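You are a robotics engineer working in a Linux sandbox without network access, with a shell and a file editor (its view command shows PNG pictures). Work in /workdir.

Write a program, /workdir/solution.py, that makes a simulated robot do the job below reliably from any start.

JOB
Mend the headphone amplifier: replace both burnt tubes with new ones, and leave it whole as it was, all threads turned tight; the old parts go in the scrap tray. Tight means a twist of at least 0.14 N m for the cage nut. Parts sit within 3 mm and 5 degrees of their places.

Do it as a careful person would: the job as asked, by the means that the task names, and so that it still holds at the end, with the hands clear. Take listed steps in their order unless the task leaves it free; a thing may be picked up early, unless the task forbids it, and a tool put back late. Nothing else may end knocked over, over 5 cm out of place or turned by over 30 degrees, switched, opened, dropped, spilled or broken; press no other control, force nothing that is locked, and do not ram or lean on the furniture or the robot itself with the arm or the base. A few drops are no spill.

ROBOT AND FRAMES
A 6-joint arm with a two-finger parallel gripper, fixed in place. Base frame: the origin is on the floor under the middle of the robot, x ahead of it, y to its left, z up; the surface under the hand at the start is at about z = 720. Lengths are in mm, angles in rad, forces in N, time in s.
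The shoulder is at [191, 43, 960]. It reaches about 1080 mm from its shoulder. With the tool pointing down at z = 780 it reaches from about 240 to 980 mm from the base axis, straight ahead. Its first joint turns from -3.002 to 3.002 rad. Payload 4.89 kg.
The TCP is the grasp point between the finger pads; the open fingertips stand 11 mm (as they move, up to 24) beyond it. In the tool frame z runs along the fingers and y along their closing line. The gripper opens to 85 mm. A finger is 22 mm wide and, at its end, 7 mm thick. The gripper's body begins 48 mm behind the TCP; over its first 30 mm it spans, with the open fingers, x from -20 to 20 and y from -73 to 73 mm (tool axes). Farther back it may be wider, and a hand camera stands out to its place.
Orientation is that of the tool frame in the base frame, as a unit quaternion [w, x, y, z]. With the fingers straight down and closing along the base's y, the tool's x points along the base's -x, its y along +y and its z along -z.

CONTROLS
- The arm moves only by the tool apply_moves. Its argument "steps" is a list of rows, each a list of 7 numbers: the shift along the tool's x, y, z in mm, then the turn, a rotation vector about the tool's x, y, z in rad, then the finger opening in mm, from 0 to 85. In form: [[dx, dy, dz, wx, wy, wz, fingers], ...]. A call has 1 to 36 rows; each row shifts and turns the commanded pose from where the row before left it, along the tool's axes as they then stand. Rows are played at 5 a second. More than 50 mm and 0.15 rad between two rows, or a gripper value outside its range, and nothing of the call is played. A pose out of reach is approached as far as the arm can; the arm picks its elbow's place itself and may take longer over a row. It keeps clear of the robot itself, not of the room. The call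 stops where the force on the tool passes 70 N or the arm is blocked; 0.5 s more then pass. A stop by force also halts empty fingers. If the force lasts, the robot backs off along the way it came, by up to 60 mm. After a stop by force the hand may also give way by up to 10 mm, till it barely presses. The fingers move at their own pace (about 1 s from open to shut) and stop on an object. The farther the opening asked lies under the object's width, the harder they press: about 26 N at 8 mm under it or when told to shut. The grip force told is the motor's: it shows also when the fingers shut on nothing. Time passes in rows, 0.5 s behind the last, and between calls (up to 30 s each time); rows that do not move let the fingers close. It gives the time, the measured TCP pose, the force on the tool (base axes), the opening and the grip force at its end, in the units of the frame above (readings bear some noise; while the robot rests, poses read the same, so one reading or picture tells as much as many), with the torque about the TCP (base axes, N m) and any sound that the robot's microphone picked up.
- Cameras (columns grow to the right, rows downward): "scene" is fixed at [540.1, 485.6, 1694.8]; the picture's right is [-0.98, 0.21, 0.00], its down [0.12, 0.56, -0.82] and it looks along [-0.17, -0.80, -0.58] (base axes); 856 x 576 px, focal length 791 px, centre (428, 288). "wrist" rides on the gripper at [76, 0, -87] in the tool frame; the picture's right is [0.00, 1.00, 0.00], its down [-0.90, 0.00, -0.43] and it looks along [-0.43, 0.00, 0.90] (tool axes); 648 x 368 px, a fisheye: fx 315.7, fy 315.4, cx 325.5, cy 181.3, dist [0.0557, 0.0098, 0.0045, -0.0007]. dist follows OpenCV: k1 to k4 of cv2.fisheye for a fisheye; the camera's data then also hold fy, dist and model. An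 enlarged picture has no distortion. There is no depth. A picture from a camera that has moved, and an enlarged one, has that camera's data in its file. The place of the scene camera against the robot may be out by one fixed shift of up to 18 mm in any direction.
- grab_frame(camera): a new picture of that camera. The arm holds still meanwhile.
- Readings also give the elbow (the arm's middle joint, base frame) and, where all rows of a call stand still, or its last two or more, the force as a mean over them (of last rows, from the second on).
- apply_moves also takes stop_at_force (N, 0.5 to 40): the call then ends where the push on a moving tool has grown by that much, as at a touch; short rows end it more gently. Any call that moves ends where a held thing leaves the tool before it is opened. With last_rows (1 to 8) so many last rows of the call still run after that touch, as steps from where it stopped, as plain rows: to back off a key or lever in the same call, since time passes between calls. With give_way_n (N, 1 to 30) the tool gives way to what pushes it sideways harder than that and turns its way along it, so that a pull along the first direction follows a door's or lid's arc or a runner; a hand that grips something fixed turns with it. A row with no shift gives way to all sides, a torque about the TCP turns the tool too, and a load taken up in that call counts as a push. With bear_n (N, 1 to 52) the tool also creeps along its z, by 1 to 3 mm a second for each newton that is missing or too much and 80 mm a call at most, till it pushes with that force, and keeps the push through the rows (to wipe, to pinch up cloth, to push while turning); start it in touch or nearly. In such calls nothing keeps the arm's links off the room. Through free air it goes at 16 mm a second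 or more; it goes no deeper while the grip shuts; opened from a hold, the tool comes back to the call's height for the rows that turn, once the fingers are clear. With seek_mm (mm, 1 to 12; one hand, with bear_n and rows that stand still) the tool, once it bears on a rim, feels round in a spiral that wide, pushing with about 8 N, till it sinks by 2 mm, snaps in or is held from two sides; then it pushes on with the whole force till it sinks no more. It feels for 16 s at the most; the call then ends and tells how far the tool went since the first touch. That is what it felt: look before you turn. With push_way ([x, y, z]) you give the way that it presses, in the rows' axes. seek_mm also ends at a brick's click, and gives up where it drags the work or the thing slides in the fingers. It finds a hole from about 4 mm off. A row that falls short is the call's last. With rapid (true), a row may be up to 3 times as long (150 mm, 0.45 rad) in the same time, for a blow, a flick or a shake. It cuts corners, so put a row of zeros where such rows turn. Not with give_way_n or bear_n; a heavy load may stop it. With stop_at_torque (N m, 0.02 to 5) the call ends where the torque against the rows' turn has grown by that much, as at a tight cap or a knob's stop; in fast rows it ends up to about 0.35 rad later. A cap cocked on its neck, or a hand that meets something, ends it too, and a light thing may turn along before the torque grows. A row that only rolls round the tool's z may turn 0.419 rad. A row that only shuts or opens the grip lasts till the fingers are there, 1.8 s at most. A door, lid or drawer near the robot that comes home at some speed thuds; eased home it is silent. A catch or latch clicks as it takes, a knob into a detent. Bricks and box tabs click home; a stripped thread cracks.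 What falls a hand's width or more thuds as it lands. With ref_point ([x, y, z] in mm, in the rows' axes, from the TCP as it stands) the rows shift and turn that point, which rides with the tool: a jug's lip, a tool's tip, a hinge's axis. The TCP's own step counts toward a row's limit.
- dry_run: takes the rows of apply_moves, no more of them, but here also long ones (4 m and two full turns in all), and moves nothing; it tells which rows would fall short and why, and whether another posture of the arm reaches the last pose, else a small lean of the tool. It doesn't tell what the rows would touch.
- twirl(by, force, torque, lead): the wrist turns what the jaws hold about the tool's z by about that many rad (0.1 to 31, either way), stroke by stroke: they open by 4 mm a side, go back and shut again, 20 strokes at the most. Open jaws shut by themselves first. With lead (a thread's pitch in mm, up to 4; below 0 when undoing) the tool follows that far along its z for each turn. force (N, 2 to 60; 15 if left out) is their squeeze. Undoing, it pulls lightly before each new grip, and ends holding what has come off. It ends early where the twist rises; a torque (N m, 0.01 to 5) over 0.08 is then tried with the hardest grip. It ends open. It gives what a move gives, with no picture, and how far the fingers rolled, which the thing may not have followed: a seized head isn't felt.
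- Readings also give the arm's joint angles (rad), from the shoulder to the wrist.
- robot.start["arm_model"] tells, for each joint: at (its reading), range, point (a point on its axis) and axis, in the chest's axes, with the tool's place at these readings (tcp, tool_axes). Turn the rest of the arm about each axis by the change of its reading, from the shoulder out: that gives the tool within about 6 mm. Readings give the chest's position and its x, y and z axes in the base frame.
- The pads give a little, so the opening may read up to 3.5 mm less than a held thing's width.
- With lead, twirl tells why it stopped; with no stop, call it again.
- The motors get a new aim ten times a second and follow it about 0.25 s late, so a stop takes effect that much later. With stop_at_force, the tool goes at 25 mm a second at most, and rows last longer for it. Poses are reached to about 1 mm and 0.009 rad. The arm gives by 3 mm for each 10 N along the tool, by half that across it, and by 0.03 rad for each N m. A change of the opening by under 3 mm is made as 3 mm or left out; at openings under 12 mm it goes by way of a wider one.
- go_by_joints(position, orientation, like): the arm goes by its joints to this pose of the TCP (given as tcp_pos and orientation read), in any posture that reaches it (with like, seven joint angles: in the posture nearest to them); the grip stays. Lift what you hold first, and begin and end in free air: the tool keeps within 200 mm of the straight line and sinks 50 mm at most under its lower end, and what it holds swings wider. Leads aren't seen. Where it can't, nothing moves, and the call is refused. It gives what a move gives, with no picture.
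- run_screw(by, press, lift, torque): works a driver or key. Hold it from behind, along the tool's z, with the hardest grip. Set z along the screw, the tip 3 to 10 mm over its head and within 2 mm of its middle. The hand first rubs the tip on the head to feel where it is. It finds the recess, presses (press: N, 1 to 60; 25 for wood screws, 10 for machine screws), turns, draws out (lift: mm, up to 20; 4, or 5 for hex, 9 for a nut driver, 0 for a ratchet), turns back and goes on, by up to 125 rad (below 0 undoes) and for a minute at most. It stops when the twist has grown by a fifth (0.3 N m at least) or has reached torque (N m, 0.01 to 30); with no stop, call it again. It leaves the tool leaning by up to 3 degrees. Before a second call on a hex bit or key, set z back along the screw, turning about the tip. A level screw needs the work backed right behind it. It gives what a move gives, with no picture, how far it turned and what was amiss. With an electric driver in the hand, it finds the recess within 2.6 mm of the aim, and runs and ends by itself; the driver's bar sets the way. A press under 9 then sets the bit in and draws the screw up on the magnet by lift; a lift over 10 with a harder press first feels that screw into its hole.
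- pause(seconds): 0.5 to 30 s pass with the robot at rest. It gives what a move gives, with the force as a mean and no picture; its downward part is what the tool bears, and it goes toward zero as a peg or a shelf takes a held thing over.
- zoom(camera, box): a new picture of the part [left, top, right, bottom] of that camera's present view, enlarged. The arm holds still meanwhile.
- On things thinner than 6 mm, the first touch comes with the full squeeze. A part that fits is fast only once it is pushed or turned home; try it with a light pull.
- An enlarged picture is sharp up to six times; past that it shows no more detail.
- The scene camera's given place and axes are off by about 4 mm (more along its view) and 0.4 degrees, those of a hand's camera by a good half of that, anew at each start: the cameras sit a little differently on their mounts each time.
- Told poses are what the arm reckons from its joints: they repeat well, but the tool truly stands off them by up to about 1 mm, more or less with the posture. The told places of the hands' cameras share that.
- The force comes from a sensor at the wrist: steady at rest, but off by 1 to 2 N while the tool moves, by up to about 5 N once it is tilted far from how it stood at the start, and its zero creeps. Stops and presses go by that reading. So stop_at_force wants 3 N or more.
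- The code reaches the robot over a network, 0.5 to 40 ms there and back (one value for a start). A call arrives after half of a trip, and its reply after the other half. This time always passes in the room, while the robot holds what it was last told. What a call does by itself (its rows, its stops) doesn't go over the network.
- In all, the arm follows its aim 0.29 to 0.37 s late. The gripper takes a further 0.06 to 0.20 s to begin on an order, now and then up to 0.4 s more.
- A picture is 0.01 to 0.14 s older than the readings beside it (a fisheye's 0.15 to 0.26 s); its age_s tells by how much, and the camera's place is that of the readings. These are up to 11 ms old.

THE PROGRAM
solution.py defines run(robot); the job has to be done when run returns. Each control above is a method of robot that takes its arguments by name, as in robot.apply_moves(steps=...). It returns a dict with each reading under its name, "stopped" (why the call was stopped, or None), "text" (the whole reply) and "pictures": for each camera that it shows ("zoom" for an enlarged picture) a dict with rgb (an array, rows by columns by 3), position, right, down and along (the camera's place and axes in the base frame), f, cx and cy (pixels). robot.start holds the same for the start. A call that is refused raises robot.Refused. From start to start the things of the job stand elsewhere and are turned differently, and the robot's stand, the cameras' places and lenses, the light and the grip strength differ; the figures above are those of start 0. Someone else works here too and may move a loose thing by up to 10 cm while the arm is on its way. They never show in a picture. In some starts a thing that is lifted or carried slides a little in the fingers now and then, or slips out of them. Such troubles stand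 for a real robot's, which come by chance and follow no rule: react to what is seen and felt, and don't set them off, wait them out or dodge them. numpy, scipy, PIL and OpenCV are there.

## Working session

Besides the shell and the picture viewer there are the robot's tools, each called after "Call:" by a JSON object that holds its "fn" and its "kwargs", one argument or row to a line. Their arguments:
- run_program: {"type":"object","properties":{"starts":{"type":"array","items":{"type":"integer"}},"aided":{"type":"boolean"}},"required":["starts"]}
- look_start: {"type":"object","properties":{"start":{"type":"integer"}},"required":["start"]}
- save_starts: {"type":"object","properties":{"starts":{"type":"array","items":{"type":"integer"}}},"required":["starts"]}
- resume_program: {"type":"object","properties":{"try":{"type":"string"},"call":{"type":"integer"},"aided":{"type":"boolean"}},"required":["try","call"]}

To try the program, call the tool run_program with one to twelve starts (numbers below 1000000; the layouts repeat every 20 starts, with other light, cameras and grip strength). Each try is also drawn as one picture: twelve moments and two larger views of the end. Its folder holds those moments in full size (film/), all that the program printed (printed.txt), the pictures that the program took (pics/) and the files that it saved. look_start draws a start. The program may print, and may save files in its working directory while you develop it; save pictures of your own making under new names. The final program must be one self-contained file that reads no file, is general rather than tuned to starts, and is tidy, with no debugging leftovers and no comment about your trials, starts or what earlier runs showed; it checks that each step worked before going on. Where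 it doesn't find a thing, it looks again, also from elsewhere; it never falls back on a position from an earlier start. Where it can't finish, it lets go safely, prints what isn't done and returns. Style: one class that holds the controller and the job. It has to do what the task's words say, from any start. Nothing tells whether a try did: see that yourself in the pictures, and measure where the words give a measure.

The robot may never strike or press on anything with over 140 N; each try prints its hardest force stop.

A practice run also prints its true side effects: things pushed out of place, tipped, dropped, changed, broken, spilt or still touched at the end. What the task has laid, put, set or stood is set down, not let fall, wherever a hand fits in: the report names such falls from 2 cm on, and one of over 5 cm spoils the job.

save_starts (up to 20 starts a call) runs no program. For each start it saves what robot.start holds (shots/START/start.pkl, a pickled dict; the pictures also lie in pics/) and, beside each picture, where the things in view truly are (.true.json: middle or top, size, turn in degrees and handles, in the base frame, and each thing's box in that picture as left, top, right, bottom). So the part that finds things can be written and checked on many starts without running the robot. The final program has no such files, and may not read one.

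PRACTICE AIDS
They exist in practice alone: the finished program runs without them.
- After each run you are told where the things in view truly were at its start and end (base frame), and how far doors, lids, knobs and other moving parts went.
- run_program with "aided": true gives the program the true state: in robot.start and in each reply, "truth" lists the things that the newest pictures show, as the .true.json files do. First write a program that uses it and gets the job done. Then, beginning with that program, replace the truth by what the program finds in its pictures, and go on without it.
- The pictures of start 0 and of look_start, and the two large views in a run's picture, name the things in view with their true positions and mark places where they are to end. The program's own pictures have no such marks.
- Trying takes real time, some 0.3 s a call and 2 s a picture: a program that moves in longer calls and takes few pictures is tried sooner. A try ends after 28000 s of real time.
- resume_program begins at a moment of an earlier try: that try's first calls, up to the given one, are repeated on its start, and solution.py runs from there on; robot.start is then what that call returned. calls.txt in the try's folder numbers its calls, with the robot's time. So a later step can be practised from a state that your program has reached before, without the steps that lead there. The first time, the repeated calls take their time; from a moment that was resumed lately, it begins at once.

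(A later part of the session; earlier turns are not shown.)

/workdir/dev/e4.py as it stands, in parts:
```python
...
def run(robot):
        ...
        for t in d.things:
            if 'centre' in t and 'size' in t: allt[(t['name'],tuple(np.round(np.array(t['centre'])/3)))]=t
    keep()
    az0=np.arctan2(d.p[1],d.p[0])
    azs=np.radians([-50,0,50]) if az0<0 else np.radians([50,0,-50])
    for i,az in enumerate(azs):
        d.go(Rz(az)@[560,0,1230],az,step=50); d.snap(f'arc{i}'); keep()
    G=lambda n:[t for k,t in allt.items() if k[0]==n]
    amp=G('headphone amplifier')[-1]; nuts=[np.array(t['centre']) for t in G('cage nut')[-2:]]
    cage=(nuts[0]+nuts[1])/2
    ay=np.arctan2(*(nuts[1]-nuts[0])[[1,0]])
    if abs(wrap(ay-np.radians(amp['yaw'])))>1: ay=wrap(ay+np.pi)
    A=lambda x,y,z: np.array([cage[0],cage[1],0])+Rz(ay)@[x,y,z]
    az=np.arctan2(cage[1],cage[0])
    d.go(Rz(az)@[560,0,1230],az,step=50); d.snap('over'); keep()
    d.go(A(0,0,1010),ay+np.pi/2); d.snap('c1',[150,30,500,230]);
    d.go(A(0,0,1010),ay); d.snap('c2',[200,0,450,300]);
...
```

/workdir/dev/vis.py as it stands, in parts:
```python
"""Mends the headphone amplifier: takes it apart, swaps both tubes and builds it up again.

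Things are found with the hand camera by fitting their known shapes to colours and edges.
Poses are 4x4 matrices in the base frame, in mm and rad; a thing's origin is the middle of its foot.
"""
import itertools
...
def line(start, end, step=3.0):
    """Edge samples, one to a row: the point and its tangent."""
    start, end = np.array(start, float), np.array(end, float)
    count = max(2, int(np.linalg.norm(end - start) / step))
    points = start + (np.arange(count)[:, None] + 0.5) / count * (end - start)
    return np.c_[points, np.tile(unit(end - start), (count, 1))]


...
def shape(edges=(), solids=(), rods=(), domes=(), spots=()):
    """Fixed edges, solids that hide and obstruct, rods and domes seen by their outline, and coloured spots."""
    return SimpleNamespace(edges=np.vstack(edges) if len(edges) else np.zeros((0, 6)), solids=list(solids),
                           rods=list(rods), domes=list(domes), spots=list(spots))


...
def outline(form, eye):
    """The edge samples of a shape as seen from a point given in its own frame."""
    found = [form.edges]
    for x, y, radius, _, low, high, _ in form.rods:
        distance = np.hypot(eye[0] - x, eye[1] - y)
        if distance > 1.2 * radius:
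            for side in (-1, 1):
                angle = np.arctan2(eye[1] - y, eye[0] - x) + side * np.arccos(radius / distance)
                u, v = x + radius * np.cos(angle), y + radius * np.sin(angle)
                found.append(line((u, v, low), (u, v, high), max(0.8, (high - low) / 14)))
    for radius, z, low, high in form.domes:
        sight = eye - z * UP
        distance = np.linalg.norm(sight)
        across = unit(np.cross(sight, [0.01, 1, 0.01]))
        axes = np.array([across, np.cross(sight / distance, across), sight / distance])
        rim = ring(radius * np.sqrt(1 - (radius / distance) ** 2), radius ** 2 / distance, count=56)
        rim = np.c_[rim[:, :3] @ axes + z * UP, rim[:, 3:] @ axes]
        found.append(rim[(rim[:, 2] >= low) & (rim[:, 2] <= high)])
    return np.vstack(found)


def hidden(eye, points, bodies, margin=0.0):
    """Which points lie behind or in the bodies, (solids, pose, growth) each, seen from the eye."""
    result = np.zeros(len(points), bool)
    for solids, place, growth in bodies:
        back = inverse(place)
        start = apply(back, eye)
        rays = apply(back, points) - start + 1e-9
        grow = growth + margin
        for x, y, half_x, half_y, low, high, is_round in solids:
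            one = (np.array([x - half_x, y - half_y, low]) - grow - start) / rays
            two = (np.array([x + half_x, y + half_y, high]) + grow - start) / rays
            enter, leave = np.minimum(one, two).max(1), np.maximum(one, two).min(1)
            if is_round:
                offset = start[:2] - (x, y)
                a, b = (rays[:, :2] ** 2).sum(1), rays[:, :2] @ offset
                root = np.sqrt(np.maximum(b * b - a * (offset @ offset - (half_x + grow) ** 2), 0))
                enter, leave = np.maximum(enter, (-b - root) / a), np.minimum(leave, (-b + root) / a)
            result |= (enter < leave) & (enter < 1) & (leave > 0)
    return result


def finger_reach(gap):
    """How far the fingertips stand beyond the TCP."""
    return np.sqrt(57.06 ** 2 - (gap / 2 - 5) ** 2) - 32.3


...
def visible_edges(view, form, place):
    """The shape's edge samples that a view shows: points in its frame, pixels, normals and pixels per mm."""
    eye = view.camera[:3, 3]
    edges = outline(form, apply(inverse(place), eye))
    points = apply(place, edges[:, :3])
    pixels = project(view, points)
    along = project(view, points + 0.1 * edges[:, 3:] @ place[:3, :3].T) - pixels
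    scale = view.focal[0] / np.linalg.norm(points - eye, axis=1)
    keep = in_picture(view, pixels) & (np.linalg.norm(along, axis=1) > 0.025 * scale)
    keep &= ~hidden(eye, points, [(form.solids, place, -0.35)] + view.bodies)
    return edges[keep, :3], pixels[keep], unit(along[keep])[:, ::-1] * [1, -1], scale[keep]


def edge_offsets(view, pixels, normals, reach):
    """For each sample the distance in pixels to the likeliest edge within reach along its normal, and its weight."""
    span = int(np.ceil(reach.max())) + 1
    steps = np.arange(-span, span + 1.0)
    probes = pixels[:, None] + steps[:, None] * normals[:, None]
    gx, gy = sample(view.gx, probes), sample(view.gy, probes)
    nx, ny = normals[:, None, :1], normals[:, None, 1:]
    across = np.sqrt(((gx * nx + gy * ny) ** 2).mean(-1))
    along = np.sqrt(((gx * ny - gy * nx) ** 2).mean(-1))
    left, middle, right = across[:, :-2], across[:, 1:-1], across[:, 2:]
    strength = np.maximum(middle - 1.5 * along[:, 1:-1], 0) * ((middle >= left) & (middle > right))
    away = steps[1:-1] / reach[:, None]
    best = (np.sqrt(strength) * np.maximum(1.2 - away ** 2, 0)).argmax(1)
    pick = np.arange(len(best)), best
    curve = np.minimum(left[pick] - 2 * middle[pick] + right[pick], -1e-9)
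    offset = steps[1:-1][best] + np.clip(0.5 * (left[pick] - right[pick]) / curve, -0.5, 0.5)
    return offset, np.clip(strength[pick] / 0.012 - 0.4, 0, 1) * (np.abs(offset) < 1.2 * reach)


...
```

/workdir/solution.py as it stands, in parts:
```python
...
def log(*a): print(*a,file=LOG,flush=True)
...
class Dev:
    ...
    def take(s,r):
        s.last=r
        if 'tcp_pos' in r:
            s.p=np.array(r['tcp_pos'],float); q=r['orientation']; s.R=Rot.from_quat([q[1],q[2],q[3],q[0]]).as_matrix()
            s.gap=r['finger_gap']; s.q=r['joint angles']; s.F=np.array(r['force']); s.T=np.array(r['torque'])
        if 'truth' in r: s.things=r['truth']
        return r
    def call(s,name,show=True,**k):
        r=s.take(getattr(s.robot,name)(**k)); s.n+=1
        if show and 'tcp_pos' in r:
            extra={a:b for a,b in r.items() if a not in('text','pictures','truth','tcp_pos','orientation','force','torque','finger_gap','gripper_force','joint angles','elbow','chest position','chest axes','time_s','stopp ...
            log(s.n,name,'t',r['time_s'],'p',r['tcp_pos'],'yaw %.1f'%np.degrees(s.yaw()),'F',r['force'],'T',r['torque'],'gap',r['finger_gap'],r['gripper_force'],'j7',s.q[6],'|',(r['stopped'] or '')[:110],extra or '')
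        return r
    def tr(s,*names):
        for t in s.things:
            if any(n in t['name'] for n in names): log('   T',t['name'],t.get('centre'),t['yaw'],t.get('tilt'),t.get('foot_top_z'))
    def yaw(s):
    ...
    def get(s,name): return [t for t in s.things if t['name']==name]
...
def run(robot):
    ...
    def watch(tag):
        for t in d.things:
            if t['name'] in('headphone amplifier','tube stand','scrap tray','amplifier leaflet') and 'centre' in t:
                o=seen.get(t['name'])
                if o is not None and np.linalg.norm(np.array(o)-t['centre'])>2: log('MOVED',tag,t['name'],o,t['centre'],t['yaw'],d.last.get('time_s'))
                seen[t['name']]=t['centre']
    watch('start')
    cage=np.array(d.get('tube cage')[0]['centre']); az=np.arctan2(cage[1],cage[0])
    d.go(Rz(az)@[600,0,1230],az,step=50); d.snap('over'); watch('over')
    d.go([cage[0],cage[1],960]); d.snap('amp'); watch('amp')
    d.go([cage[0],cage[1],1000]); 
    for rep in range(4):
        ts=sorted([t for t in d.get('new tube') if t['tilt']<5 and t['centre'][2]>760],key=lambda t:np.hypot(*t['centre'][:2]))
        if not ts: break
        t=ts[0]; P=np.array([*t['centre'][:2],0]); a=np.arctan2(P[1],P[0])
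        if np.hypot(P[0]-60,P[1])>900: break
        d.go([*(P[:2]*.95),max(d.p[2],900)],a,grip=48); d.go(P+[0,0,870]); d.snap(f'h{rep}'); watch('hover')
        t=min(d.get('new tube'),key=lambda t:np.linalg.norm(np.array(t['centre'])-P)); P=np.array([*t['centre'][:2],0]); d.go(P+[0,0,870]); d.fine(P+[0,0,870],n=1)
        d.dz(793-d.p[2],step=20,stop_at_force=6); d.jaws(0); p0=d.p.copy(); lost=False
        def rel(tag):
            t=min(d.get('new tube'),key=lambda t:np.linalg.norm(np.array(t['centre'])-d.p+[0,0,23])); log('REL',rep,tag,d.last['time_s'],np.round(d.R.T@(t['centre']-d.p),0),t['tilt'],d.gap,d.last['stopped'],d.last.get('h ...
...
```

```bash
cd /workdir; n=$(grep -n "snap" runs/007_start39/log.txt | sed -n 3p | cut -d: -f1); sed -n "$((n-6)),$((n+5))p" runs/007_start39/log.txt | cut -c1-170; echo; n=$(grep -n "twist\|torque" runs/007_start39/log.txt | head -1 | cut -d: -f1); sed -n "$((n-22)),$((n+12))p" runs/007_start39/log.txt | grep -v "   T " | cut -c1-190
```

```text
310 apply_moves t 490.7 p [664.9, -28.5, 895.5] yaw -74.3 F [-0.3, 0.0, 0.1] T [-0.01, -0.03, 0.01] gap 16.0 31.8 j7 1.028 |  
311 apply_moves t 493.3 p [664.2, -27.9, 879.4] yaw -74.3 F [-0.1, -0.6, 1.5] T [0.03, -0.01, 0.02] gap 16.0 31.7 j7 1.025 | stopped in row 10: the force on the tool chan
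312 apply_moves t 494.1 p [664.2, -28.0, 879.3] yaw -74.3 F [-0.3, 0.0, 3.1] T [-0.02, 0.0, 0.01] gap 16.0 31.6 j7 1.025 |  
313 apply_moves t 495.0 p [664.2, -28.0, 879.2] yaw -74.3 F [-0.9, -0.2, 5.1] T [0.03, -0.03, 0.01] gap 16.0 31.4 j7 1.025 |  
314 apply_moves t 495.8 p [664.3, -28.0, 879.2] yaw -74.3 F [-1.2, -0.4, 7.4] T [0.07, 0.01, 0.02] gap 16.0 32.0 j7 1.025 |  
315 apply_moves t 496.6 p [664.5, -28.1, 879.1] yaw -74.3 F [-1.4, -0.3, 9.6] T [0.08, 0.07, 0.01] gap 16.0 31.9 j7 1.025 |  
316 apply_moves t 497.5 p [664.1, -28.3, 878.2] yaw -74.3 F [-3.3, -0.4, 9.7] T [0.02, 0.11, 0.03] gap 16.0 32.3 j7 1.025 |  {'heard': 'snap'}
317 apply_moves t 498.3 p [664.1, -28.3, 878.2] yaw -74.3 F [-3.5, -2.1, 12.0] T [0.0, 0.15, 0.03] gap 16.0 32.2 j7 1.026 |  
318 apply_moves t 499.1 p [664.1, -28.3, 878.2] yaw -74.3 F [-4.3, -2.3, 13.9] T [0.05, 0.11, 0.03] gap 16.0 32.1 j7 1.026 |  
319 apply_moves t 500.0 p [664.1, -28.3, 878.2] yaw -74.3 F [-4.5, -2.2, 16.3] T [0.04, 0.16, 0.02] gap 16.0 31.6 j7 1.026 |  
320 apply_moves t 500.8 p [664.1, -28.3, 878.1] yaw -74.3 F [-5.1, -1.7, 18.5] T [-0.02, 0.16, 0.02] gap 16.0 31.4 j7 1.026 |  
321 apply_moves t 501.6 p [664.1, -28.4, 878.2] yaw -74.3 F [-3.0, -2.4, 9.7] T [-0.02, 0.1, 0.04] gap 16.0 32.2 j7 1.026 |  

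374 apply_moves t 576.8 p [672.4, -55.8, 912.0] yaw 173.7 F [-0.5, -0.2, 2.7] T [0.0, 0.01, 0.03] gap 20.4 31.9 j7 2.941 |  {'mean force': [-0.8, -0.32, 3.21]}
375 apply_moves t 578.1 p [672.4, -55.8, 912.0] yaw 173.8 F [0.1, -0.2, -2.6] T [0.0, 0.02, -0.02] gap 20.4 31.7 j7 2.939 |  {'mean force': [0.09, -0.26, -2.17]}
376 apply_moves t 578.9 p [672.4, -55.8, 912.0] yaw 173.8 F [-0.6, -0.1, -0.1] T [0.03, -0.01, -0.01] gap 20.4 31.9 j7 2.939 |  
377 apply_moves t 587.3 p [672.3, -55.9, 910.3] yaw 174.4 F [-0.6, -0.9, 0.2] T [0.02, -0.05, 0.0] gap 22.0 31.6 j7 2.929 |  {'mean force': [-0.66, -1.08, 0.1]}
378 apply_moves t 595.9 p [672.4, -55.8, 909.3] yaw 174.4 F [-0.6, -0.9, 3.0] T [0.06, 0.0, 0.04] gap 20.4 31.8 j7 2.929 |  {'mean force': [-0.81, -1.3, 2.56]}
379 apply_moves t 604.1 p [672.2, -55.9, 908.1] yaw 174.5 F [-0.7, -1.2, 2.6] T [0.08, 0.0, 0.03] gap 22.0 31.8 j7 2.927 |  {'mean force': [-0.74, -1.04, 2.97]}
380 apply_moves t 612.5 p [672.1, -55.8, 906.3] yaw 174.2 F [-0.6, -0.9, 2.8] T [0.06, 0.0, 0.02] gap 20.4 32.0 j7 2.93 |  {'mean force': [-0.7, -0.92, 2.71]}
381 apply_moves t 617.9 p [671.9, -55.7, 905.9] yaw 150.0 F [-0.6, -1.7, 0.6] T [0.05, 0.04, 0.02] gap 22.0 32.1 j7 -2.929 |  {'mean force': [-0.58, -0.96, 0.17]}
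382 apply_moves t 626.6 p [672.0, -55.8, 904.9] yaw 179.9 F [0.1, -0.4, 0.2] T [0.0, 0.01, -0.02] gap 22.0 31.5 j7 2.833 |  
383 apply_moves t 632.6 p [672.2, -55.8, 906.9] yaw 150.3 F [-1.2, -1.3, 2.3] T [0.24, -0.05, 0.02] gap 21.2 32.0 j7 -2.932 |  {'mean force': [-0.36, -1.25, 0.43]}
384 apply_moves t 636.5 p [672.4, -55.9, 906.4] yaw 11.4 F [-0.4, -0.8, 1.2] T [0.07, -0.03, -0.06] gap 20.4 31.8 j7 -0.51 | stopped in row 17: the torque grew by the amount asked; the comma
385 apply_moves t 637.8 p [672.4, -55.9, 906.4] yaw 7.2 F [-0.6, -1.4, 0.2] T [0.04, -0.01, 0.03] gap 20.4 31.7 j7 -0.436 |  {'mean force': [-0.36, -1.06, 0.35]}
386 apply_moves t 639.0 p [672.4, -56.0, 906.4] yaw 2.7 F [-0.6, -1.2, 0.6] T [0.13, -0.09, 0.02] gap 20.4 31.6 j7 -0.36 |  {'mean force': [-0.51, -0.97, 0.5]}
387 apply_moves t 640.2 p [672.4, -56.0, 906.4] yaw -1.9 F [0.1, -0.2, 0.1] T [0.04, -0.07, 0.08] gap 20.4 32.8 j7 -0.276 |  {'mean force': [-0.37, -1.03, 0.18]}
388 apply_moves t 641.5 p [672.4, -56.0, 906.4] yaw -6.5 F [-0.6, -1.4, 0.5] T [0.19, -0.04, 0.09] gap 20.4 31.2 j7 -0.197 |  {'mean force': [-0.45, -0.92, 0.14]}
389 apply_moves t 642.7 p [672.4, -56.1, 906.4] yaw -10.8 F [-0.5, -0.9, 0.1] T [-0.1, 0.02, 0.14] gap 20.4 32.3 j7 -0.124 |  {'mean force': [-0.45, -0.79, -0.01]}
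390 apply_moves t 643.9 p [672.4, -56.1, 906.4] yaw -15.3 F [-1.0, -1.7, 0.1] T [0.14, -0.06, 0.16] gap 20.4 31.9 j7 -0.045 |  {'mean force': [-0.27, -0.94, 0.45]}
391 apply_moves t 645.2 p [672.4, -56.1, 906.3] yaw -19.9 F [-1.1, -1.3, 0.7] T [0.0, 0.0, 0.23] gap 20.4 31.6 j7 0.037 |  {'mean force': [-0.27, -1.12, 0.19]}
392 apply_moves t 646.4 p [672.4, -56.1, 906.3] yaw -24.4 F [0.2, -0.7, -0.2] T [0.17, -0.12, 0.22] gap 20.8 31.9 j7 0.113 |  {'mean force': [-0.49, -0.9, -0.02]}
393 apply_moves t 647.6 p [672.4, -56.2, 906.3] yaw -29.1 F [0.3, -1.1, 0.3] T [0.0, 0.04, 0.3] gap 20.8 31.7 j7 0.195 |  {'mean force': [-0.38, -1.15, 0.22]}
394 apply_moves t 648.9 p [672.4, -56.2, 906.3] yaw -33.7 F [-0.5, -0.9, 0.2] T [-0.03, -0.01, 0.31] gap 21.2 31.3 j7 0.276 |  {'mean force': [-0.58, -0.74, 0.38]}
```

```bash
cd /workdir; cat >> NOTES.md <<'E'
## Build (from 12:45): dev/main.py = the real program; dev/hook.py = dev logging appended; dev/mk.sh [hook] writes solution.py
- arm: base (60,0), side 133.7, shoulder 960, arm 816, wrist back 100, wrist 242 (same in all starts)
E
cat > dev/main.py <<'E'
"""Mends the headphone amplifier: takes it apart, swaps both tubes and builds it up again.

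Things are found with the hand camera by fitting their known shapes to colours and edges.
Poses are 4x4 matrices in the base frame, in mm and rad; a thing's origin is the middle of its foot.
"""
import itertools
from types import SimpleNamespace

import cv2
import numpy as np
from scipy.optimize import least_squares
from scipy.spatial.transform import Rotation

TABLE = 720.0
UP = np.array([0.0, 0.0, 1.0])
DOWN = np.diag([-1.0, 1.0, -1.0, 1.0])  # the tool pointing down, closing along y

# The arm: first joint's axis, shoulder height, length, the wrist's offsets and its usable roll.
BASE = np.array([60.0, 0.0])
SHOULDER, ARM, WRIST_SIDE, WRIST_BACK, WRIST, ROLL = 960.0, 816.0, 133.7, 100.0, 242.0, 2.93

PITCH = 1.0  # of the studs' thread
TWIST = 0.24  # N m to which the nuts are turned; 0.14 counts as tight
CLUTTER = TABLE + 140  # assumed top of things whose shape is not known
CELL, CORNER, CELLS = 5.0, np.array([-300.0, -1150.0]), (460, 290)  # the map of the table

# Colours against the table's green: log of red/green, of blue/green and of brightness; middle and width.
COLOURS = {
    "green": ((0.0, 0.0, -0.25), (0.11, 0.1, 1.2)),
    "dark": ((0.2, 0.15, -1.2), (0.15, 0.15, 0.85)),
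    "metal": ((0.19, 0.13, 0.15), (0.12, 0.12, 0.85)),
    "cream": ((0.21, 0.07, 0.2), (0.11, 0.13, 0.7)),
    "brown": ((0.48, -0.05, -0.45), (0.2, 0.14, 0.8)),
    "red": ((0.95, 0.05, -0.6), (0.42, 0.2, 1.1)),
    "wood": ((0.37, -0.2, -0.1), (0.16, 0.15, 0.7)),
}


# ---------------------------------------------------------------- poses

def pose(shift=(0, 0, 0), turn=(0, 0, 0)):
    matrix = np.eye(4)
    matrix[:3, :3] = Rotation.from_rotvec(turn).as_matrix()
    matrix[:3, 3] = shift
    return matrix


def level(x=0.0, y=0.0, z=0.0, yaw=0.0):
    return pose((x, y, z), (0, 0, yaw))


def raised(matrix, height):
    return pose(height * UP) @ matrix


def inverse(matrix):
    return np.linalg.inv(matrix)


def apply(matrix, points):
    return np.asarray(points, float) @ matrix[:3, :3].T + matrix[:3, 3]


def turn_of(matrix):
    return Rotation.from_matrix(matrix[:3, :3]).as_rotvec()


def yaw_of(matrix):
    return np.arctan2(-matrix[0, 1], matrix[1, 1])


def apart(one, other):
    """The level distance between two poses."""
    return np.linalg.norm(one[:2, 3] - other[:2, 3])


def wrap(angle):
    return (angle + np.pi) % (2 * np.pi) - np.pi


def unit(vectors):
    return vectors / (np.linalg.norm(vectors, axis=-1, keepdims=True) + 1e-9)


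def turns(count):
    return np.arange(count) * 2 * np.pi / count


# ---------------------------------------------------------------- the arm

def posture(tool):
    """How the arm holds a tool pose: the tool's lean and yaw, the wrist's roll and the reach to spare."""
    lean = unit(np.cross(-UP, tool[:3, 2])) * np.arccos(np.clip(-tool[2, 2], -1, 1))
    wrist = tool[:3, 3] - WRIST * tool[:3, 2] - [*BASE, SHOULDER]
    out = np.sqrt(max(wrist[:2] @ wrist[:2] - WRIST_SIDE ** 2, 1))
    bearing = np.arctan2(wrist[1], wrist[0]) - np.arctan2(WRIST_SIDE, out)
    roll = wrap(bearing - yaw_of(pose(turn=-lean) @ tool))
    pitch = np.arctan2(tool[:2, 2] @ [np.cos(bearing), np.sin(bearing)], -tool[2, 2])
    span = np.hypot(out - WRIST_BACK * np.cos(pitch), wrist[2] - WRIST_BACK * np.sin(pitch))
    return SimpleNamespace(lean=lean, yaw=bearing - roll, roll=roll, spare=min(ARM - span, out - 260))


def within_reach(tool):
    """The pose, drawn towards the base if it lies too far out."""
    inward = pose((*5 * unit(BASE - tool[:2, 3]), 0))
    while posture(tool).spare < 12 and np.linalg.norm(tool[:2, 3] - BASE) > 500:
        tool = inward @ tool
    return tool


def swing(start, end, step):
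    """Poses from start to end, round the base, eased in and out, and with the wrist's roll kept in range."""
    def coordinates(tool):
        (x, y), arm = tool[:2, 3] - BASE, posture(tool)
        return np.r_[np.arctan2(y, x), np.hypot(x, y), tool[2, 3], arm.yaw, arm.lean]

    first, change = coordinates(start), coordinates(end) - coordinates(start)
    length = np.linalg.norm(change[:3] * [first[1] + max(change[1], 0), 1, 1])
    need = max(length / step, np.linalg.norm(np.r_[change[3:]]) / 0.135)
    if need < 0.002:
        return []
    count = int(np.ceil(need + 1.6)) if need > 0.1 else 1
    pace = np.minimum(1, 0.4 * np.minimum(np.arange(1, count + 1), np.arange(count, 0, -1)))
    return [pose((*BASE + radius * np.array([np.cos(angle), np.sin(angle)]), z), lean) @ level(yaw=yaw) @ DOWN
            for angle, radius, z, yaw, *lean in first + np.outer(np.cumsum(pace) / pace.sum(), change)]


def outlook(bearing, radius, z):
    """A tool pose from which the camera looks down and outward."""
    return level(*BASE, z, bearing) @ level(radius) @ DOWN


# ---------------------------------------------------------------- shapes

def line(start, end, step=3.0):
    """Edge samples, one to a row: the point and its tangent."""
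    start, end = np.array(start, float), np.array(end, float)
    count = max(2, int(np.linalg.norm(end - start) / step))
    points = start + (np.arange(count)[:, None] + 0.5) / count * (end - start)
    return np.c_[points, np.tile(unit(end - start), (count, 1))]


def ring(radius, z, x=0.0, y=0.0, count=40):
    cos, sin, zero = np.cos(turns(count)), np.sin(turns(count)), np.zeros(count)
    return np.c_[x + radius * cos, y + radius * sin, z + zero, -sin, cos, zero]


def frame(half_x, half_y, z, x=0.0, y=0.0, corner=0.5, step=3.0):
    a, b = half_x - corner, half_y - corner
    return np.vstack([line((x - a, y + s * half_y, z), (x + a, y + s * half_y, z), step) for s in (-1, 1)]
                     + [line((x + s * half_x, y - b, z), (x + s * half_x, y + b, z), step) for s in (-1, 1)])


def box(half_x, half_y, low, high, x=0.0, y=0.0):
    return x, y, half_x, half_y, low, high, False


def rod(radius, low, high, x=0.0, y=0.0):
    return x, y, radius, radius, low, high, True


def patch(colour, z, xs, ys):
    """Coloured spots, the same on both sides of x = 0."""
    return [(x, y, z, colour) for x in sorted({*xs, *(-x for x in xs)}) for y in ys]


def wreath(colour, z, radius, count=8):
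    return [(x, y, z, colour) for x, y in ring(radius, z, count=count)[:, :2]]


def shape(edges, solids=(), rods=(), domes=(), spots=()):
    """Fixed edges, solids that hide and obstruct, rods and domes seen by their outline, and coloured spots."""
    return SimpleNamespace(edges=np.vstack(edges), solids=list(solids), rods=list(rods), domes=list(domes),
                           spots=list(spots))


def shifted(form, x, y, z):
    def moved(solids):
        return [(s[0] + x, s[1] + y, s[2], s[3], s[4] + z, s[5] + z, s[6]) for s in solids]
    return shape([form.edges + [x, y, z, 0, 0, 0]], moved(form.solids), moved(form.rods),
                 spots=[(u + x, v + y, w + z, colour) for u, v, w, colour in form.spots])


def joined(forms):
    """One shape out of several, the first standing on the table, with the spots that show from above."""
    solids = [solid for form in forms for solid in form.solids]
    spots = forms[0].spots + [spot for form in forms[1:] for spot in form.spots if spot[3] != "green"]
    covered = hidden(5000 * UP, np.array([spot[:3] for spot in spots], float), [(solids, np.eye(4), -2.0)])
    return shape([form.edges for form in forms], solids, [one for form in forms for one in form.rods],
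                 forms[0].domes, list(itertools.compress(spots, ~covered)))


SIDES = (-1, 1)
STUD, PIN, SOCKET = 99.0, 70.0, 32.0  # along the amplifier's x; its y runs to the back
SOCKET_RIM = shape([ring(16.5, 57), ring(10.1, 57)], [rod(16.5, 45, 57)])
PIN_TIP = shape([ring(2.8, 141.2, count=24)], [rod(2.8, 124, 141.2), rod(4.8, 45, 124)], [rod(2.8, 134, 141)])
STUD_TIP = shape([ring(1.9, 164, count=16), ring(5.4, 153.2, count=20)], [rod(3, 153, 163.3), rod(5.4, 45, 153.2)])
CHASSIS = shape(
    [frame(119.7, 79.9, 44.6, y=34.1, corner=4)]
    + [line((s * 131.7, -42, 46), (s * 131.7, 110, 46)) for s in SIDES]
    + [frame(31.4, 24.1, z, s * 77.7, 81.2, corner=5) for s in SIDES for z in (47, 96.4)]
    + [ring(12.7, 89.2, s * 18, 83.9) for s in SIDES],
    [box(119.7, 79.9, 0, 44.6, y=34.1)] + [box(6, 82, 0, 44.6, s * 125.7, 34) for s in SIDES]
    + [box(31.4, 24.1, 45, 96.4, s * 77.7, 81.2) for s in SIDES] + [rod(12.7, 45, 89.2, s * 18, 83.9) for s in SIDES],
    spots=patch("cream", 45, (0, 55, 108), (-40, -24)) + patch("cream", 45, (0, 55), (26,))
    + patch("dark", 96, (55, 100), (66, 97)) + patch("metal", 89, (18,), (84,)) + patch("brown", 46, (126,), (-35, 30))
    + patch("green", 45, (152,), (-30, 40, 110)) + patch("green", 45, (0, 100), (-80,)))
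AMPLIFIER = [CHASSIS] + [shifted(form, s * x, 0, 0) for s in SIDES
                         for form, x in ((SOCKET_RIM, SOCKET), (PIN_TIP, PIN), (STUD_TIP, STUD))]
CAGE = shape(
    [frame(114, 34, 110)] + [ring(3.6, 110, s * STUD, count=16) for s in SIDES]
    + [line((s * x, -23, 110), (s * x, 23, 110), 5) for s in SIDES for slot in range(44, 77, 8)
       for x in (slot - 1.5, slot + 1.5)],
    [box(114, 34, 0, 110), box(24, 7, 110, 132)],
    spots=patch("dark", 110, (0, 35, 75, 109), (-28, 28)) + patch("brown", 132, (0, 9, 18), (0,))
    + patch("green", 110, (0, 70), (-48, 48)) + patch("green", 110, (128,), (-15, 15)))
NUT = shape([ring(11.1, 15), ring(3.3, 15, count=20), ring(11, 4.8)], [rod(11, 4.8, 15), rod(6, 0, 4.8)],
            [rod(11, 5.5, 14)], spots=wreath("metal", 15, 7.5) + wreath("green", 15, 18))
CAP = shape([ring(7.95, 15), ring(8, 0.7)], [rod(8, 0, 14.5)], [rod(8, 1, 13)],
            spots=wreath("metal", 15, 4.5, 6) + [(0, 0, 15, "metal")] + wreath("green", 11, 15))
RETAINER = shape(
    [frame(82, 17, 8)] + [ring(r, 8, s * x) for s in SIDES for r, x in ((3.5, PIN), (9.8, SOCKET))],
    [box(82, 17, 0, 8)],
    spots=patch("red", 8, (0, 16, 50, 77), (-11, 11)) + patch("green", 8, (0, 60), (-27, 27))
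    + patch("green", 8, (92,), (-8, 8)))
TUBE = shape([ring(4.2, 80, count=20), ring(9.25, 75.8), ring(16, 10), ring(16, 24.8)],
             [rod(9.5, 0, 10), rod(16, 10, 24.8), rod(14.4, 24.8, 66), rod(9.2, 66, 75.8)],
             [rod(16, 10, 24.8), rod(14.4, 29, 60)], [(14.7, 65.2, 62, 74)])
STAND = shape([frame(24, 60, 20)] + [ring(10.6, 20, y=s * 33, count=24) for s in SIDES], [box(24, 60, 0, 20)],
              spots=patch("wood", 20, (19,), (-54, -15, 0, 15, 54)) + patch("wood", 20, (0,), (0,))
              + patch("green", 20, (36,), (-45, 0, 45)) + patch("green", 20, (14,), (-74, 74)))
TRAY = shape([frame(54.7, 84.4, 27, corner=12), frame(52.2, 81.7, 27.5, corner=12)],
             [box(55, 85, 0, 4)] + [box(2, 85, 0, 27, x=s * 53) for s in SIDES]
             + [box(55, 2, 0, 27, y=s * 83) for s in SIDES],
             spots=patch("red", 27, (0, 46), (-76, -38, 0, 38, 76)) + patch("green", 27, (70,), (-60, 0, 60))
             + patch("green", 27, (30,), (-104, 104)))


def finger_reach(gap):
    """How far the fingertips stand beyond the TCP."""
    return np.sqrt(57.06 ** 2 - (gap / 2 - 5) ** 2) - 32.3


def gripper(gap):
    """Fingers, links and palm as solids in the tool frame."""
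    tip, inner = finger_reach(gap), gap / 2
    solids = [box(20, 45, -80, -48)]
    for side in SIDES:
        solids += [box(11, 3.8, tip - 38, tip, y=side * (inner + 3.8)),
                   box(8, 4, tip - 38, tip - 6, y=side * (inner + 11)),
                   box(14, 14, tip - 55, tip - 30, y=side * (inner + 17)),
                   box(20, 16 + inner / 4, -62, tip - 44, y=side * (28 + inner * 0.45))]
    return solids


WRIST_AND_CAMERA = [rod(44, -300, -80), box(32, 24, -115, -72, x=70)]


def points_in(solids, step=9.0):
    """Points that fill the solids."""
    found = []
    for x, y, half_x, half_y, low, high, is_round in solids:
        spans = (-half_x, half_x), (-half_y, half_y), (low, high)
        points = np.array(list(itertools.product(*(np.linspace(a, b, min(2 + int((b - a) / step), 7))
                                                   for a, b in spans))))
        if is_round:
            points[:, :2] *= half_x / np.maximum(np.hypot(points[:, :1], points[:, 1:2]), half_x)
        found.append(points + [x, y, 0])
    return np.vstack(found)


def clearance(points, solid):
    """How near the points come to a solid, or to the space under it."""
    x, y, half_x, half_y, _, high, is_round = solid
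    across = np.abs(points[:, :2] - (x, y))
    beside = np.hypot(*across.T) - half_x if is_round else (across - (half_x, half_y)).max(1)
    return np.maximum(beside, points[:, 2] - high).min()


def outline(form, eye):
    """The edge samples of a shape as seen from a point given in its own frame."""
    found = [form.edges]
    for x, y, radius, _, low, high, _ in form.rods:
        distance = np.hypot(eye[0] - x, eye[1] - y)
        if distance > 1.2 * radius:
            for side in SIDES:
                angle = np.arctan2(eye[1] - y, eye[0] - x) + side * np.arccos(radius / distance)
                u, v = x + radius * np.cos(angle), y + radius * np.sin(angle)
                found.append(line((u, v, low), (u, v, high), max(1.2, (high - low) / 10)))
    for radius, z, low, high in form.domes:
        sight = eye - z * UP
        distance = np.linalg.norm(sight)
        across = unit(np.cross(sight, [0.01, 1, 0.01]))
        axes = np.array([across, np.cross(sight / distance, across), sight / distance])
        rim = ring(radius * np.sqrt(1 - (radius / distance) ** 2), radius ** 2 / distance, count=56)
        rim = np.c_[rim[:, :3] @ axes + z * UP, rim[:, 3:] @ axes]
        found.append(rim[(rim[:, 2] >= low) & (rim[:, 2] <= high)])
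    return np.vstack(found)


def hidden(eye, points, bodies):
    """Which points lie behind or in the bodies, (solids, pose, growth) each, seen from the eye."""
    result = np.zeros(len(points), bool)
    for solids, place, grow in bodies:
        back = inverse(place)
        start = apply(back, eye)
        rays = apply(back, points) - start + 1e-9
        for x, y, half_x, half_y, low, high, is_round in solids:
            one = (np.array([x - half_x, y - half_y, low]) - grow - start) / rays
            two = (np.array([x + half_x, y + half_y, high]) + grow - start) / rays
            enter, leave = np.minimum(one, two).max(1), np.maximum(one, two).min(1)
            if is_round:
                offset = start[:2] - (x, y)
                a, b = (rays[:, :2] ** 2).sum(1), rays[:, :2] @ offset
                root = np.sqrt(np.maximum(b * b - a * (offset @ offset - (half_x + grow) ** 2), 0))
                enter, leave = np.maximum(enter, (-b - root) / a), np.minimum(leave, (-b + root) / a)
            result |= (enter < leave) & (enter < 1) & (leave > 0)
    return result


# ---------------------------------------------------------------- pictures

def table_green(picture):
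    """The colour of the table top, which is the white balance for all other colours."""
    rgb = np.asarray(picture["rgb"], float)[::3, ::3].reshape(-1, 3)
    red, green, blue = rgb.T
    top = (green > 1.08 * red) & (green > blue) & (green > 45)
    return np.median(rgb[top], 0) if top.sum() > 500 else None


def make_view(picture, mount, green):
    """A picture with its camera's pose and model, its colours and their gradients."""
    told = np.eye(4)
    axes = np.array([picture["right"], picture["down"], picture["along"]], float).T
    told[:3, :3], told[:3, 3] = Rotation.from_matrix(axes).as_matrix(), picture["position"]
    rgb = np.asarray(picture["rgb"], np.float32)
    soft = cv2.GaussianBlur(np.log(rgb + 25), (0, 0), 1.0)
    tone = np.log((cv2.GaussianBlur(rgb, (0, 0), 0.8) + 8) / (green + 8)).astype(np.float32)
    return SimpleNamespace(camera=told @ mount, dist=picture.get("dist"), size=np.array(rgb.shape[1::-1]), bodies=[],
                           focal=np.array([picture["f"], picture.get("fy", picture["f"])]),
                           centre=np.array([picture["cx"], picture["cy"]]) - 0.5,
                           tone=tone @ np.float32([[1, 0, 0], [-1, -1, 1], [0, 1, 0]]),
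                           gx=cv2.Sobel(soft, -1, 1, 0, scale=1 / 8), gy=cv2.Sobel(soft, -1, 0, 1, scale=1 / 8))


def project(view, points, camera=None):
    camera = view.camera if camera is None else camera
    local = (points - camera[:3, 3]) @ camera[:3, :3]
    if view.dist is None:
        flat = local[..., :2] / np.maximum(local[..., 2:], 1e-3)
    else:
        radius = np.linalg.norm(local[..., :2], axis=-1, keepdims=True) + 1e-9
        angle = np.minimum(np.arctan2(radius, local[..., 2:]), 1.5)
        flat = local[..., :2] / radius * angle * np.polyval([*view.dist[::-1], 1], angle ** 2)
    return flat * view.focal + view.centre


def in_picture(view, pixels):
    return ((pixels >= 3) & (pixels < view.size - 4)).all(-1)


def sample(image, pixels):
    pixels = np.clip(pixels, -1e4, 1e4).astype(np.float32)
    return cv2.remap(image, pixels[..., 0], pixels[..., 1], cv2.INTER_LINEAR)


def likeness(tones, colour):
    middle, width = COLOURS[colour]
    return np.exp(-(((tones - middle) / width) ** 2).sum(-1) ** 2).astype(np.float32)


def in_sight(view, pixels, bodies):
    """Which of a grid of pixels lie in the picture and outside the outlines of the bodies."""
    clear = np.ones(view.size[::-1], np.uint8)
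    for solids, place, grow in bodies:
        for solid in solids:
            grown = np.add(solid[:6], [0, 0, grow + 1, grow + 1, -grow, grow])
            corners = project(view, apply(place, points_in([(*grown, solid[6])], 15)))
            cv2.fillConvexPoly(clear, cv2.convexHull(np.clip(corners, -5000, 5000).astype(np.int32)), 0)
    return in_picture(view, pixels) & (sample(clear, pixels) > 0)


def colour_match(view, form, place):
    """How well the shape's spots that are in sight have their colours."""
    points = apply(place, np.reshape([spot[:3] for spot in form.spots], (-1, 3)))
    pixels = project(view, points)
    seen = in_picture(view, pixels) & ~hidden(view.camera[:3, 3], points, [(form.solids, place, -2.0)] + view.bodies)
    if seen.sum() < 4:
        return 1.0
    tones = sample(view.tone, pixels[None])[0]
    return float(np.mean([likeness(tones[i], form.spots[i][3]) for i in np.flatnonzero(seen)]))


def colour_search(views, spots, centre, radius, yaws, taken=()):
    """The level pose within radius of a point, and off the taken places, where the spots' colours fit best."""
    size = max(np.hypot(x, y) for x, y, _, _ in spots)
    step = float(np.clip(size / 12, 2, 4))
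    inner, pad = int(radius / step), int(size / step) + 2
    axis = np.arange(-inner - pad, inner + pad + 1) * step
    xs, ys = np.meshgrid(centre[0] + axis, centre[1] + axis, indexing="ij")
    layers = {}
    for z, colour in {spot[2:] for spot in spots}:
        total, count = 0.004, 0.01
        for view in views:
            pixels = project(view, np.dstack([xs, ys, np.full(xs.shape, centre[2] + z)]))
            seen = in_sight(view, pixels, view.bodies)
            total, count = total + seen * likeness(sample(view.tone, pixels), colour), count + seen
        layers[z, colour] = cv2.GaussianBlur((total / count).astype(np.float32), (0, 0), 0.8)
    xs, ys = xs[pad:-pad, pad:-pad], ys[pad:-pad, pad:-pad]
    allowed = np.hypot(xs - centre[0], ys - centre[1]) <= radius
    for place in taken:
        allowed &= np.hypot(xs - place[0, 3], ys - place[1, 3]) > 14
    found = []
    for yaw in yaws:
        cells = np.rint(apply(level(yaw=yaw), [spot[:3] for spot in spots])[:, :2] / step).astype(int) + pad
        score = allowed * sum(layers[spot[2:]][i:i + len(xs), j:j + len(xs)] for spot, (i, j) in zip(spots, cells))
        best = np.unravel_index(score.argmax(), score.shape)
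        found.append((score[best], xs[best], ys[best], centre[2], yaw))
    return level(*max(found)[1:])


def visible_edges(view, form, place):
    """The shape's edge samples that a view shows: points in its frame, pixels, normals and pixels per mm."""
    eye = view.camera[:3, 3]
    edges = outline(form, apply(inverse(place), eye))
    points = apply(place, edges[:, :3])
    pixels = project(view, points)
    along = project(view, points + 0.1 * edges[:, 3:] @ place[:3, :3].T) - pixels
    scale = view.focal[0] / np.linalg.norm(points - eye, axis=1)
    keep = in_picture(view, pixels) & (np.linalg.norm(along, axis=1) > 0.025 * scale)
    keep &= ~hidden(eye, points, [(form.solids, place, -0.35)] + view.bodies)
    return edges[keep, :3], pixels[keep], unit(along[keep])[:, ::-1] * [1, -1], scale[keep]


def edge_offsets(view, pixels, normals, reach):
    """For each sample the distance in pixels to the likeliest edge within reach along its normal, and its weight."""
    span = int(np.ceil(reach.max())) + 1
    steps = np.arange(-span, span + 1.0)
    probes = pixels[:, None] + steps[:, None] * normals[:, None]
    gx, gy = sample(view.gx, probes), sample(view.gy, probes)
    nx, ny = normals[:, None, :1], normals[:, None, 1:]
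    across = np.sqrt(((gx * nx + gy * ny) ** 2).mean(-1))
    along = np.sqrt(((gx * ny - gy * nx) ** 2).mean(-1))
    left, middle, right = across[:, :-2], across[:, 1:-1], across[:, 2:]
    strength = np.maximum(middle - 1.5 * along[:, 1:-1], 0) * ((middle >= left) & (middle > right))
    away = steps[1:-1] / reach[:, None]
    best = (np.sqrt(strength) * np.maximum(1.2 - away ** 2, 0)).argmax(1)
    pick = np.arange(len(best)), best
    curve = np.minimum(left[pick] - 2 * middle[pick] + right[pick], -1e-9)
    offset = steps[1:-1][best] + np.clip(0.5 * (left[pick] - right[pick]) / curve, -0.5, 0.5)
    return offset, np.clip(strength[pick] / 0.012 - 0.4, 0, 1) * (np.abs(offset) < 1.2 * reach)


def scan_edges(view, form, place, spans, step):
    """Of all moves within the spans (shifts, then turns, in its frame), the one that lines the shape up best."""
    points, _, normals, scale = visible_edges(view, form, place)
    if len(points) < 10:
        return place
    lever = np.linalg.norm(form.edges[:, :3], axis=1).max()
    counts = np.ceil(np.multiply(spans, [1, 1, 1, lever, lever, lever]) / step).astype(int)
    moves = np.array(list(itertools.product(*(np.linspace(-s, s, 2 * n + 1) for s, n in zip(spans, counts)))))
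    thin = slice(None, None, 1 + len(points) // 250)
    points, normals = points[thin], normals[thin]
    gx, gy = view.gx, view.gy
    power = (gx * gx + gy * gy).mean(-1) + 0.015 ** 2
    field = cv2.GaussianBlur(np.dstack([(gx * gx - gy * gy).mean(-1) / power, 2 * (gx * gy).mean(-1) / power]),
                             (0, 0), max(0.8, 0.5 * step * np.median(scale)))
    wanted = np.c_[normals[:, 0] ** 2 - normals[:, 1] ** 2, 2 * normals[:, 0] * normals[:, 1]]
    scores = []
    for chunk in np.array_split(moves, 1 + len(moves) // 2000):
        moved = points @ Rotation.from_rotvec(chunk[:, 3:]).as_matrix().transpose(0, 2, 1) + chunk[:, None, :3]
        scores.append((sample(field, project(view, apply(place, moved))) * wanted).sum((1, 2)))
    best = moves[np.concatenate(scores).argmax()]
    return place @ pose(best[:3], best[3:])


def fit_edges(view, form, place, slack, start=None):
    """Refine a pose on edges, held to it by a prior of the given widths; also gives the share of edges found."""
    widths, nudges = np.maximum(slack, 1e-6), np.repeat([0.05, 0.0005], 3)
    first = np.eye(4) if start is None else inverse(place) @ start
    state = np.r_[first[:3, 3], turn_of(first)]

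    def moved(values):
        return place @ pose(values[:3], values[3:])

    for reach in (1.6, 1.2, 0.8, 0.6, 0.45, 0.45):
        points, pixels, normals, scale = visible_edges(view, form, moved(state))
        if len(points) < 10:
            return place, 0.0
        limit = np.maximum(reach * scale, 1.2 + reach)
        offset, weight = edge_offsets(view, pixels, normals, limit)
        shifts = [project(view, apply(moved(state + nudge), points)) - pixels for nudge in np.diag(nudges)]
        slope, change = (np.array(shifts) * normals).sum(-1).T / nudges, np.zeros(6)
        for _ in range(5):
            miss = np.abs(offset - slope @ change) / limit
            trust = weight * np.maximum(1 - miss ** 2, 0) ** 2 / (1 + (3 * miss) ** 2) / (0.7 * limit) ** 2
            change = np.linalg.solve((slope.T * trust) @ slope + np.diag(widths ** -2.0),
                                     (slope.T * trust) @ offset - state / widths ** 2)
        state += change
    return moved(state), float(np.mean(weight * (miss < 0.65)))


def measure(view, form, place, spans, step, slack=None):
    """A shape's pose near the given one, and the share of its edges that bear it out."""
    start = scan_edges(view, form, place, spans, step)
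    return fit_edges(view, form, place, spans if slack is None else slack, start)


def solve_mount(sightings, place):
    """The change of the camera's mount with which several views agree on a pose: change, pose and misfit in mm."""
    widths = np.array([6, 6, 0.3, 0.002, 0.002, 0.05, 3, 3, 3, 0.005, 0.005, 0.005])

    def misfit(state):
        moved, mount = place @ pose(state[:3], state[3:6]), pose(state[6:9], state[9:])
        return np.concatenate([((project(view, apply(moved, points), view.camera @ mount) - pixels) * normals).sum(1)
                               / scale for view, (points, pixels, normals, scale) in sightings])

    best = least_squares(lambda state: np.r_[misfit(state), state / widths], np.zeros(12), x_scale=widths).x
    return pose(best[6:9], best[9:]), place @ pose(best[:3], best[3:6]), np.sqrt(np.mean(misfit(best) ** 2))


# ---------------------------------------------------------------- things

def thing(name, form, holder=None, local=None, **facts):
    """A thing at a pose in its holder's frame, or in the base frame if it stands by itself."""
    return SimpleNamespace(name=name, form=form, holder=holder, local=local, **facts)


def where(item):
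    return item.local if item.holder is None else where(item.holder) @ item.local


def height_of(form):
    return max(solid[5] for solid in form.solids)


# How each kind of part is handled. grip: the TCP over its foot; width and opening: of the jaws; turns: ways round
# to grip it; lift: the straight pull that frees it; touch: its height over the seat at first contact; push: N.
KINDS = {
    "cage nut": dict(form=NUT, grip=26, width=21, opening=32, turns=24, lift=20, touch=6, push=0, mate=None),
    "cage": dict(form=CAGE, grip=136, width=14, opening=36, turns=2, lift=130, touch=0, push=0, mate=None),
    "cap": dict(form=CAP, grip=26, width=16, opening=30, turns=24, lift=28, touch=1, push=16, mate=PIN_TIP),
    "retainer": dict(form=RETAINER, grip=21, width=34, opening=48, turns=2, lift=32, touch=0, push=0, mate=None),
    "tube": dict(form=TUBE, grip=63, width=29, opening=44, turns=24, lift=30, touch=2, push=24, mate=SOCKET_RIM),
}
SEEK = [(0, 0), (0, 0)] + [tuple(p) for radius, n in ((1.1, 6), (2.2, 8)) for p in ring(radius, 0, count=n)[:, :2]]


class Mender:
    """The arm's controller, what it knows of the bench, and the job. A step that fails raises RuntimeError."""

    def __init__(self, robot):
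        self.robot = robot
        self.hand, self.held, self.aim = thing("hand", None), None, None
        self.read(robot.start)
        self.opening = min(self.gap, 85.0)
        self.green, self.mount = None, np.eye(4)
        self.lens = make_view(robot.start["pictures"]["wrist"], np.eye(4), 100.0)
        self.lens.camera = inverse(self.tool) @ self.lens.camera
        self.free, self.clutter = np.zeros(CELLS, bool), np.zeros(CELLS, bool)

        self.amplifier = thing("amplifier", joined(AMPLIFIER), turns=1)
        self.stand, self.tray = thing("tube stand", STAND, turns=2), thing("scrap tray", TRAY, turns=2)
        self.nuts = [self.part("cage nut", s * STUD, 157) for s in SIDES]
        self.cage, self.retainer = self.part("cage", 0, 47), self.part("retainer", 0, 124)
        self.caps = [self.part("cap", s * PIN, 133) for s in SIDES]
        self.burnt = [self.part("tube", s * SOCKET, 47, "burnt tube") for s in SIDES]
        self.new = [self.part("tube", s * SOCKET, 47, "new tube") for s in SIDES]
        for tube, side in zip(self.new, SIDES):
            tube.holder, tube.local = self.stand, level(0, side * 33, 10)
        self.things = [self.amplifier, self.stand, self.tray, self.cage, self.retainer,
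                       *self.nuts, *self.caps, *self.burnt, *self.new]

    def part(self, kind, x, z, name=None):
        return thing(name or kind, holder=self.amplifier, local=level(x, 0, z), seat=level(x, 0, z), **KINDS[kind])

    # ------------------------------------------------------------ moving

    @property
    def tool(self):
        return self.hand.local

    def read(self, reply):
        """Take in the readings. The aim, the pose last commanded, is never far from the measured pose."""
        w, x, y, z = reply["orientation"]
        self.hand.local = pose(reply["tcp_pos"], Rotation.from_quat([x, y, z, w]).as_rotvec())
        self.gap, self.roll, self.twist = reply["finger_gap"], reply["joint angles"][-1], reply["torque"][2]
        aim = self.tool if self.aim is None else self.aim
        self.aim = self.tool @ pose(turn=np.clip(turn_of(inverse(self.tool) @ aim), -0.002, 0.002))
        self.aim[:3, 3] += np.clip(aim[:3, 3] - self.tool[:3, 3], -0.8, 0.8)

    def play(self, rows, **limits):
        """Play rows and make sure that what was held still is."""
        reply = self.robot.apply_moves(steps=np.array(rows, float).tolist(), **limits)
        self.read(reply)
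        if self.held and self.gap < self.held.width - 5:
            part, self.held = self.held, None
            part.holder, part.local, part.lost = None, where(part), True
            raise RuntimeError(f"the {part.name} slipped out of the fingers")
        return reply

    def row(self, down=0.0, roll=0.0):
        return [0, 0, down, 0, 0, roll, self.opening]

    def rolling(self, angle, lead=0.0, step=0.415):
        count = max(1, int(np.ceil(abs(angle) / step)))
        return [self.row(lead * angle / count / (2 * np.pi), angle / count)] * count

    def jaws(self, opening):
        self.opening = opening
        self.play([self.row()])

    def follow(self, poses, **limits):
        """Move through the poses; gives the reply of the last call."""
        for first in range(0, len(poses), 36):
            chunk = poses[first:first + 36]
            steps = [inverse(a) @ b for a, b in zip([self.aim] + chunk, chunk)]
            self.aim = chunk[-1]
            reply = self.play([[*step[:3, 3], *turn_of(step), self.opening] for step in steps], **limits)
            if reply["stopped"]:
                break
        return reply

    def go(self, *corners):
        """Move through free air by way of the corners and come to rest."""
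        step = 40 if self.held else 47
        legs = [swing(a, b, step) for a, b in zip((self.aim, *corners), corners)]
        reply = self.follow(sum(legs, []) + [corners[-1]] * 2)
        if reply["stopped"]:
            raise RuntimeError("the arm was stopped on its way")

    def feel(self, rise, force, step=2.0):
        """Move straight up or down until the force has grown by so much; gives the reply if it did."""
        count = max(1, int(np.ceil(abs(rise) / step)))
        reply = self.follow([raised(self.aim, rise * (i + 1) / count) for i in range(count)], stop_at_force=force)
        return reply if reply["stopped"] else None

    def settle(self, target):
        """Go to a pose, and take out what the joints' steps leave over by tilting the hand about the wrist."""
        self.go(target)
        for _ in range(3):
            if apart(target, self.tool) < 0.35:
                return
            miss = np.clip(np.r_[target[:2, 3] - self.tool[:2, 3], 0], -2, 2)
            wrist = self.aim[:3, 3] - WRIST * self.aim[:3, 2]
            self.follow([pose(wrist, np.cross(self.aim[:3, 2], miss) / WRIST) @ pose(-wrist) @ self.aim])

    def above(self, tool):
        """The pose lifted, where need be, until the hand and its load clear everything on the bench."""
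        top = max([CLUTTER + 25] + [where(item)[2, 3] + height_of(item.form) for item in self.known(self.held)])
        points = points_in(gripper(0) + WRIST_AND_CAMERA, 100)
        if self.held:
            points = np.vstack([points, apply(self.held.local, points_in(self.held.form.solids, 100))])
        return within_reach(raised(tool, max(0, top + 18 - apply(tool, points)[:, 2].min())))

    def cross(self, target):
        """Rise and go over to a place above the target."""
        self.go(self.above(self.aim), self.above(target))

    def strain(self, tool, opening, part):
        """The cost of a tool pose: nearness to other things, to the end of the reach and of the wrist's roll."""
        points = apply(tool, points_in(gripper(opening) + WRIST_AND_CAMERA))
        gaps = [points[:, 2].min() - TABLE + 10]
        for item in self.known(part):
            if apart(where(item), tool) < 330:
                local = apply(inverse(where(item)), points)
                gaps += [clearance(local, solid) for solid in item.form.solids]
        beside = sample(self.elbow_room, (points[None, :, :2] - CORNER) / CELL)[0]
        gaps.append(np.maximum(beside, points[:, 2] - CLUTTER).min() / 2 + 4)
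        arm = posture(tool)
        spare = min(arm.spare, posture(raised(tool, 60)).spare)
        return (3 * (np.maximum(16 - np.array(gaps), 0) ** 2).sum() + 3 * max(20 - spare, 0) ** 2
                + 1e5 * (abs(arm.roll) > ROLL) + 12 * abs(arm.roll - self.roll) + 300 * np.linalg.norm(arm.lean))

    # ------------------------------------------------------------ seeing

    def known(self, *apart_from):
        """The things whose place is known."""
        def placed(item):
            return item.local is not None and not getattr(item, "lost", False) and (
                item.holder is None or placed(item.holder))
        return [item for item in self.things if placed(item) and not any(item is other for other in apart_from)]

    def family(self, item):
        return [item] + [other for other in self.things if other.holder is item]

    def assembly(self, item):
        """A thing's shape with all that sits on it."""
        return joined([item.form] + [shifted(part.form, *part.local[:3, 3]) for part in self.family(item)[1:]])

    def look(self, at=None, size=216):
        """A picture from the hand camera, enlarged round a point if one is given."""
        if at is None:
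            picture = self.robot.grab_frame(camera="wrist")["pictures"]["wrist"]
        else:
            middle = np.clip(project(self.lens, at, self.tool @ self.lens.camera), size / 2, self.lens.size - size / 2)
            box_ = np.r_[middle - size / 2, middle + size / 2].tolist()
            picture = self.robot.zoom(camera="wrist", box=box_)["pictures"]["zoom"]
        self.green = table_green(picture) if self.green is None else self.green
        view = make_view(picture, self.mount, 120.0 if self.green is None else self.green)
        view.hand = [(gripper(self.gap), self.tool, 0.8)]
        return view

    def hiding(self, view, *apart_from):
        """The view, told what hides things in it: the hand and all known things but these."""
        view.bodies = view.hand + [(item.form.solids, where(item), 0.8) for item in self.known(*apart_from)]
        return view

    def confirm(self, item, view, guess):
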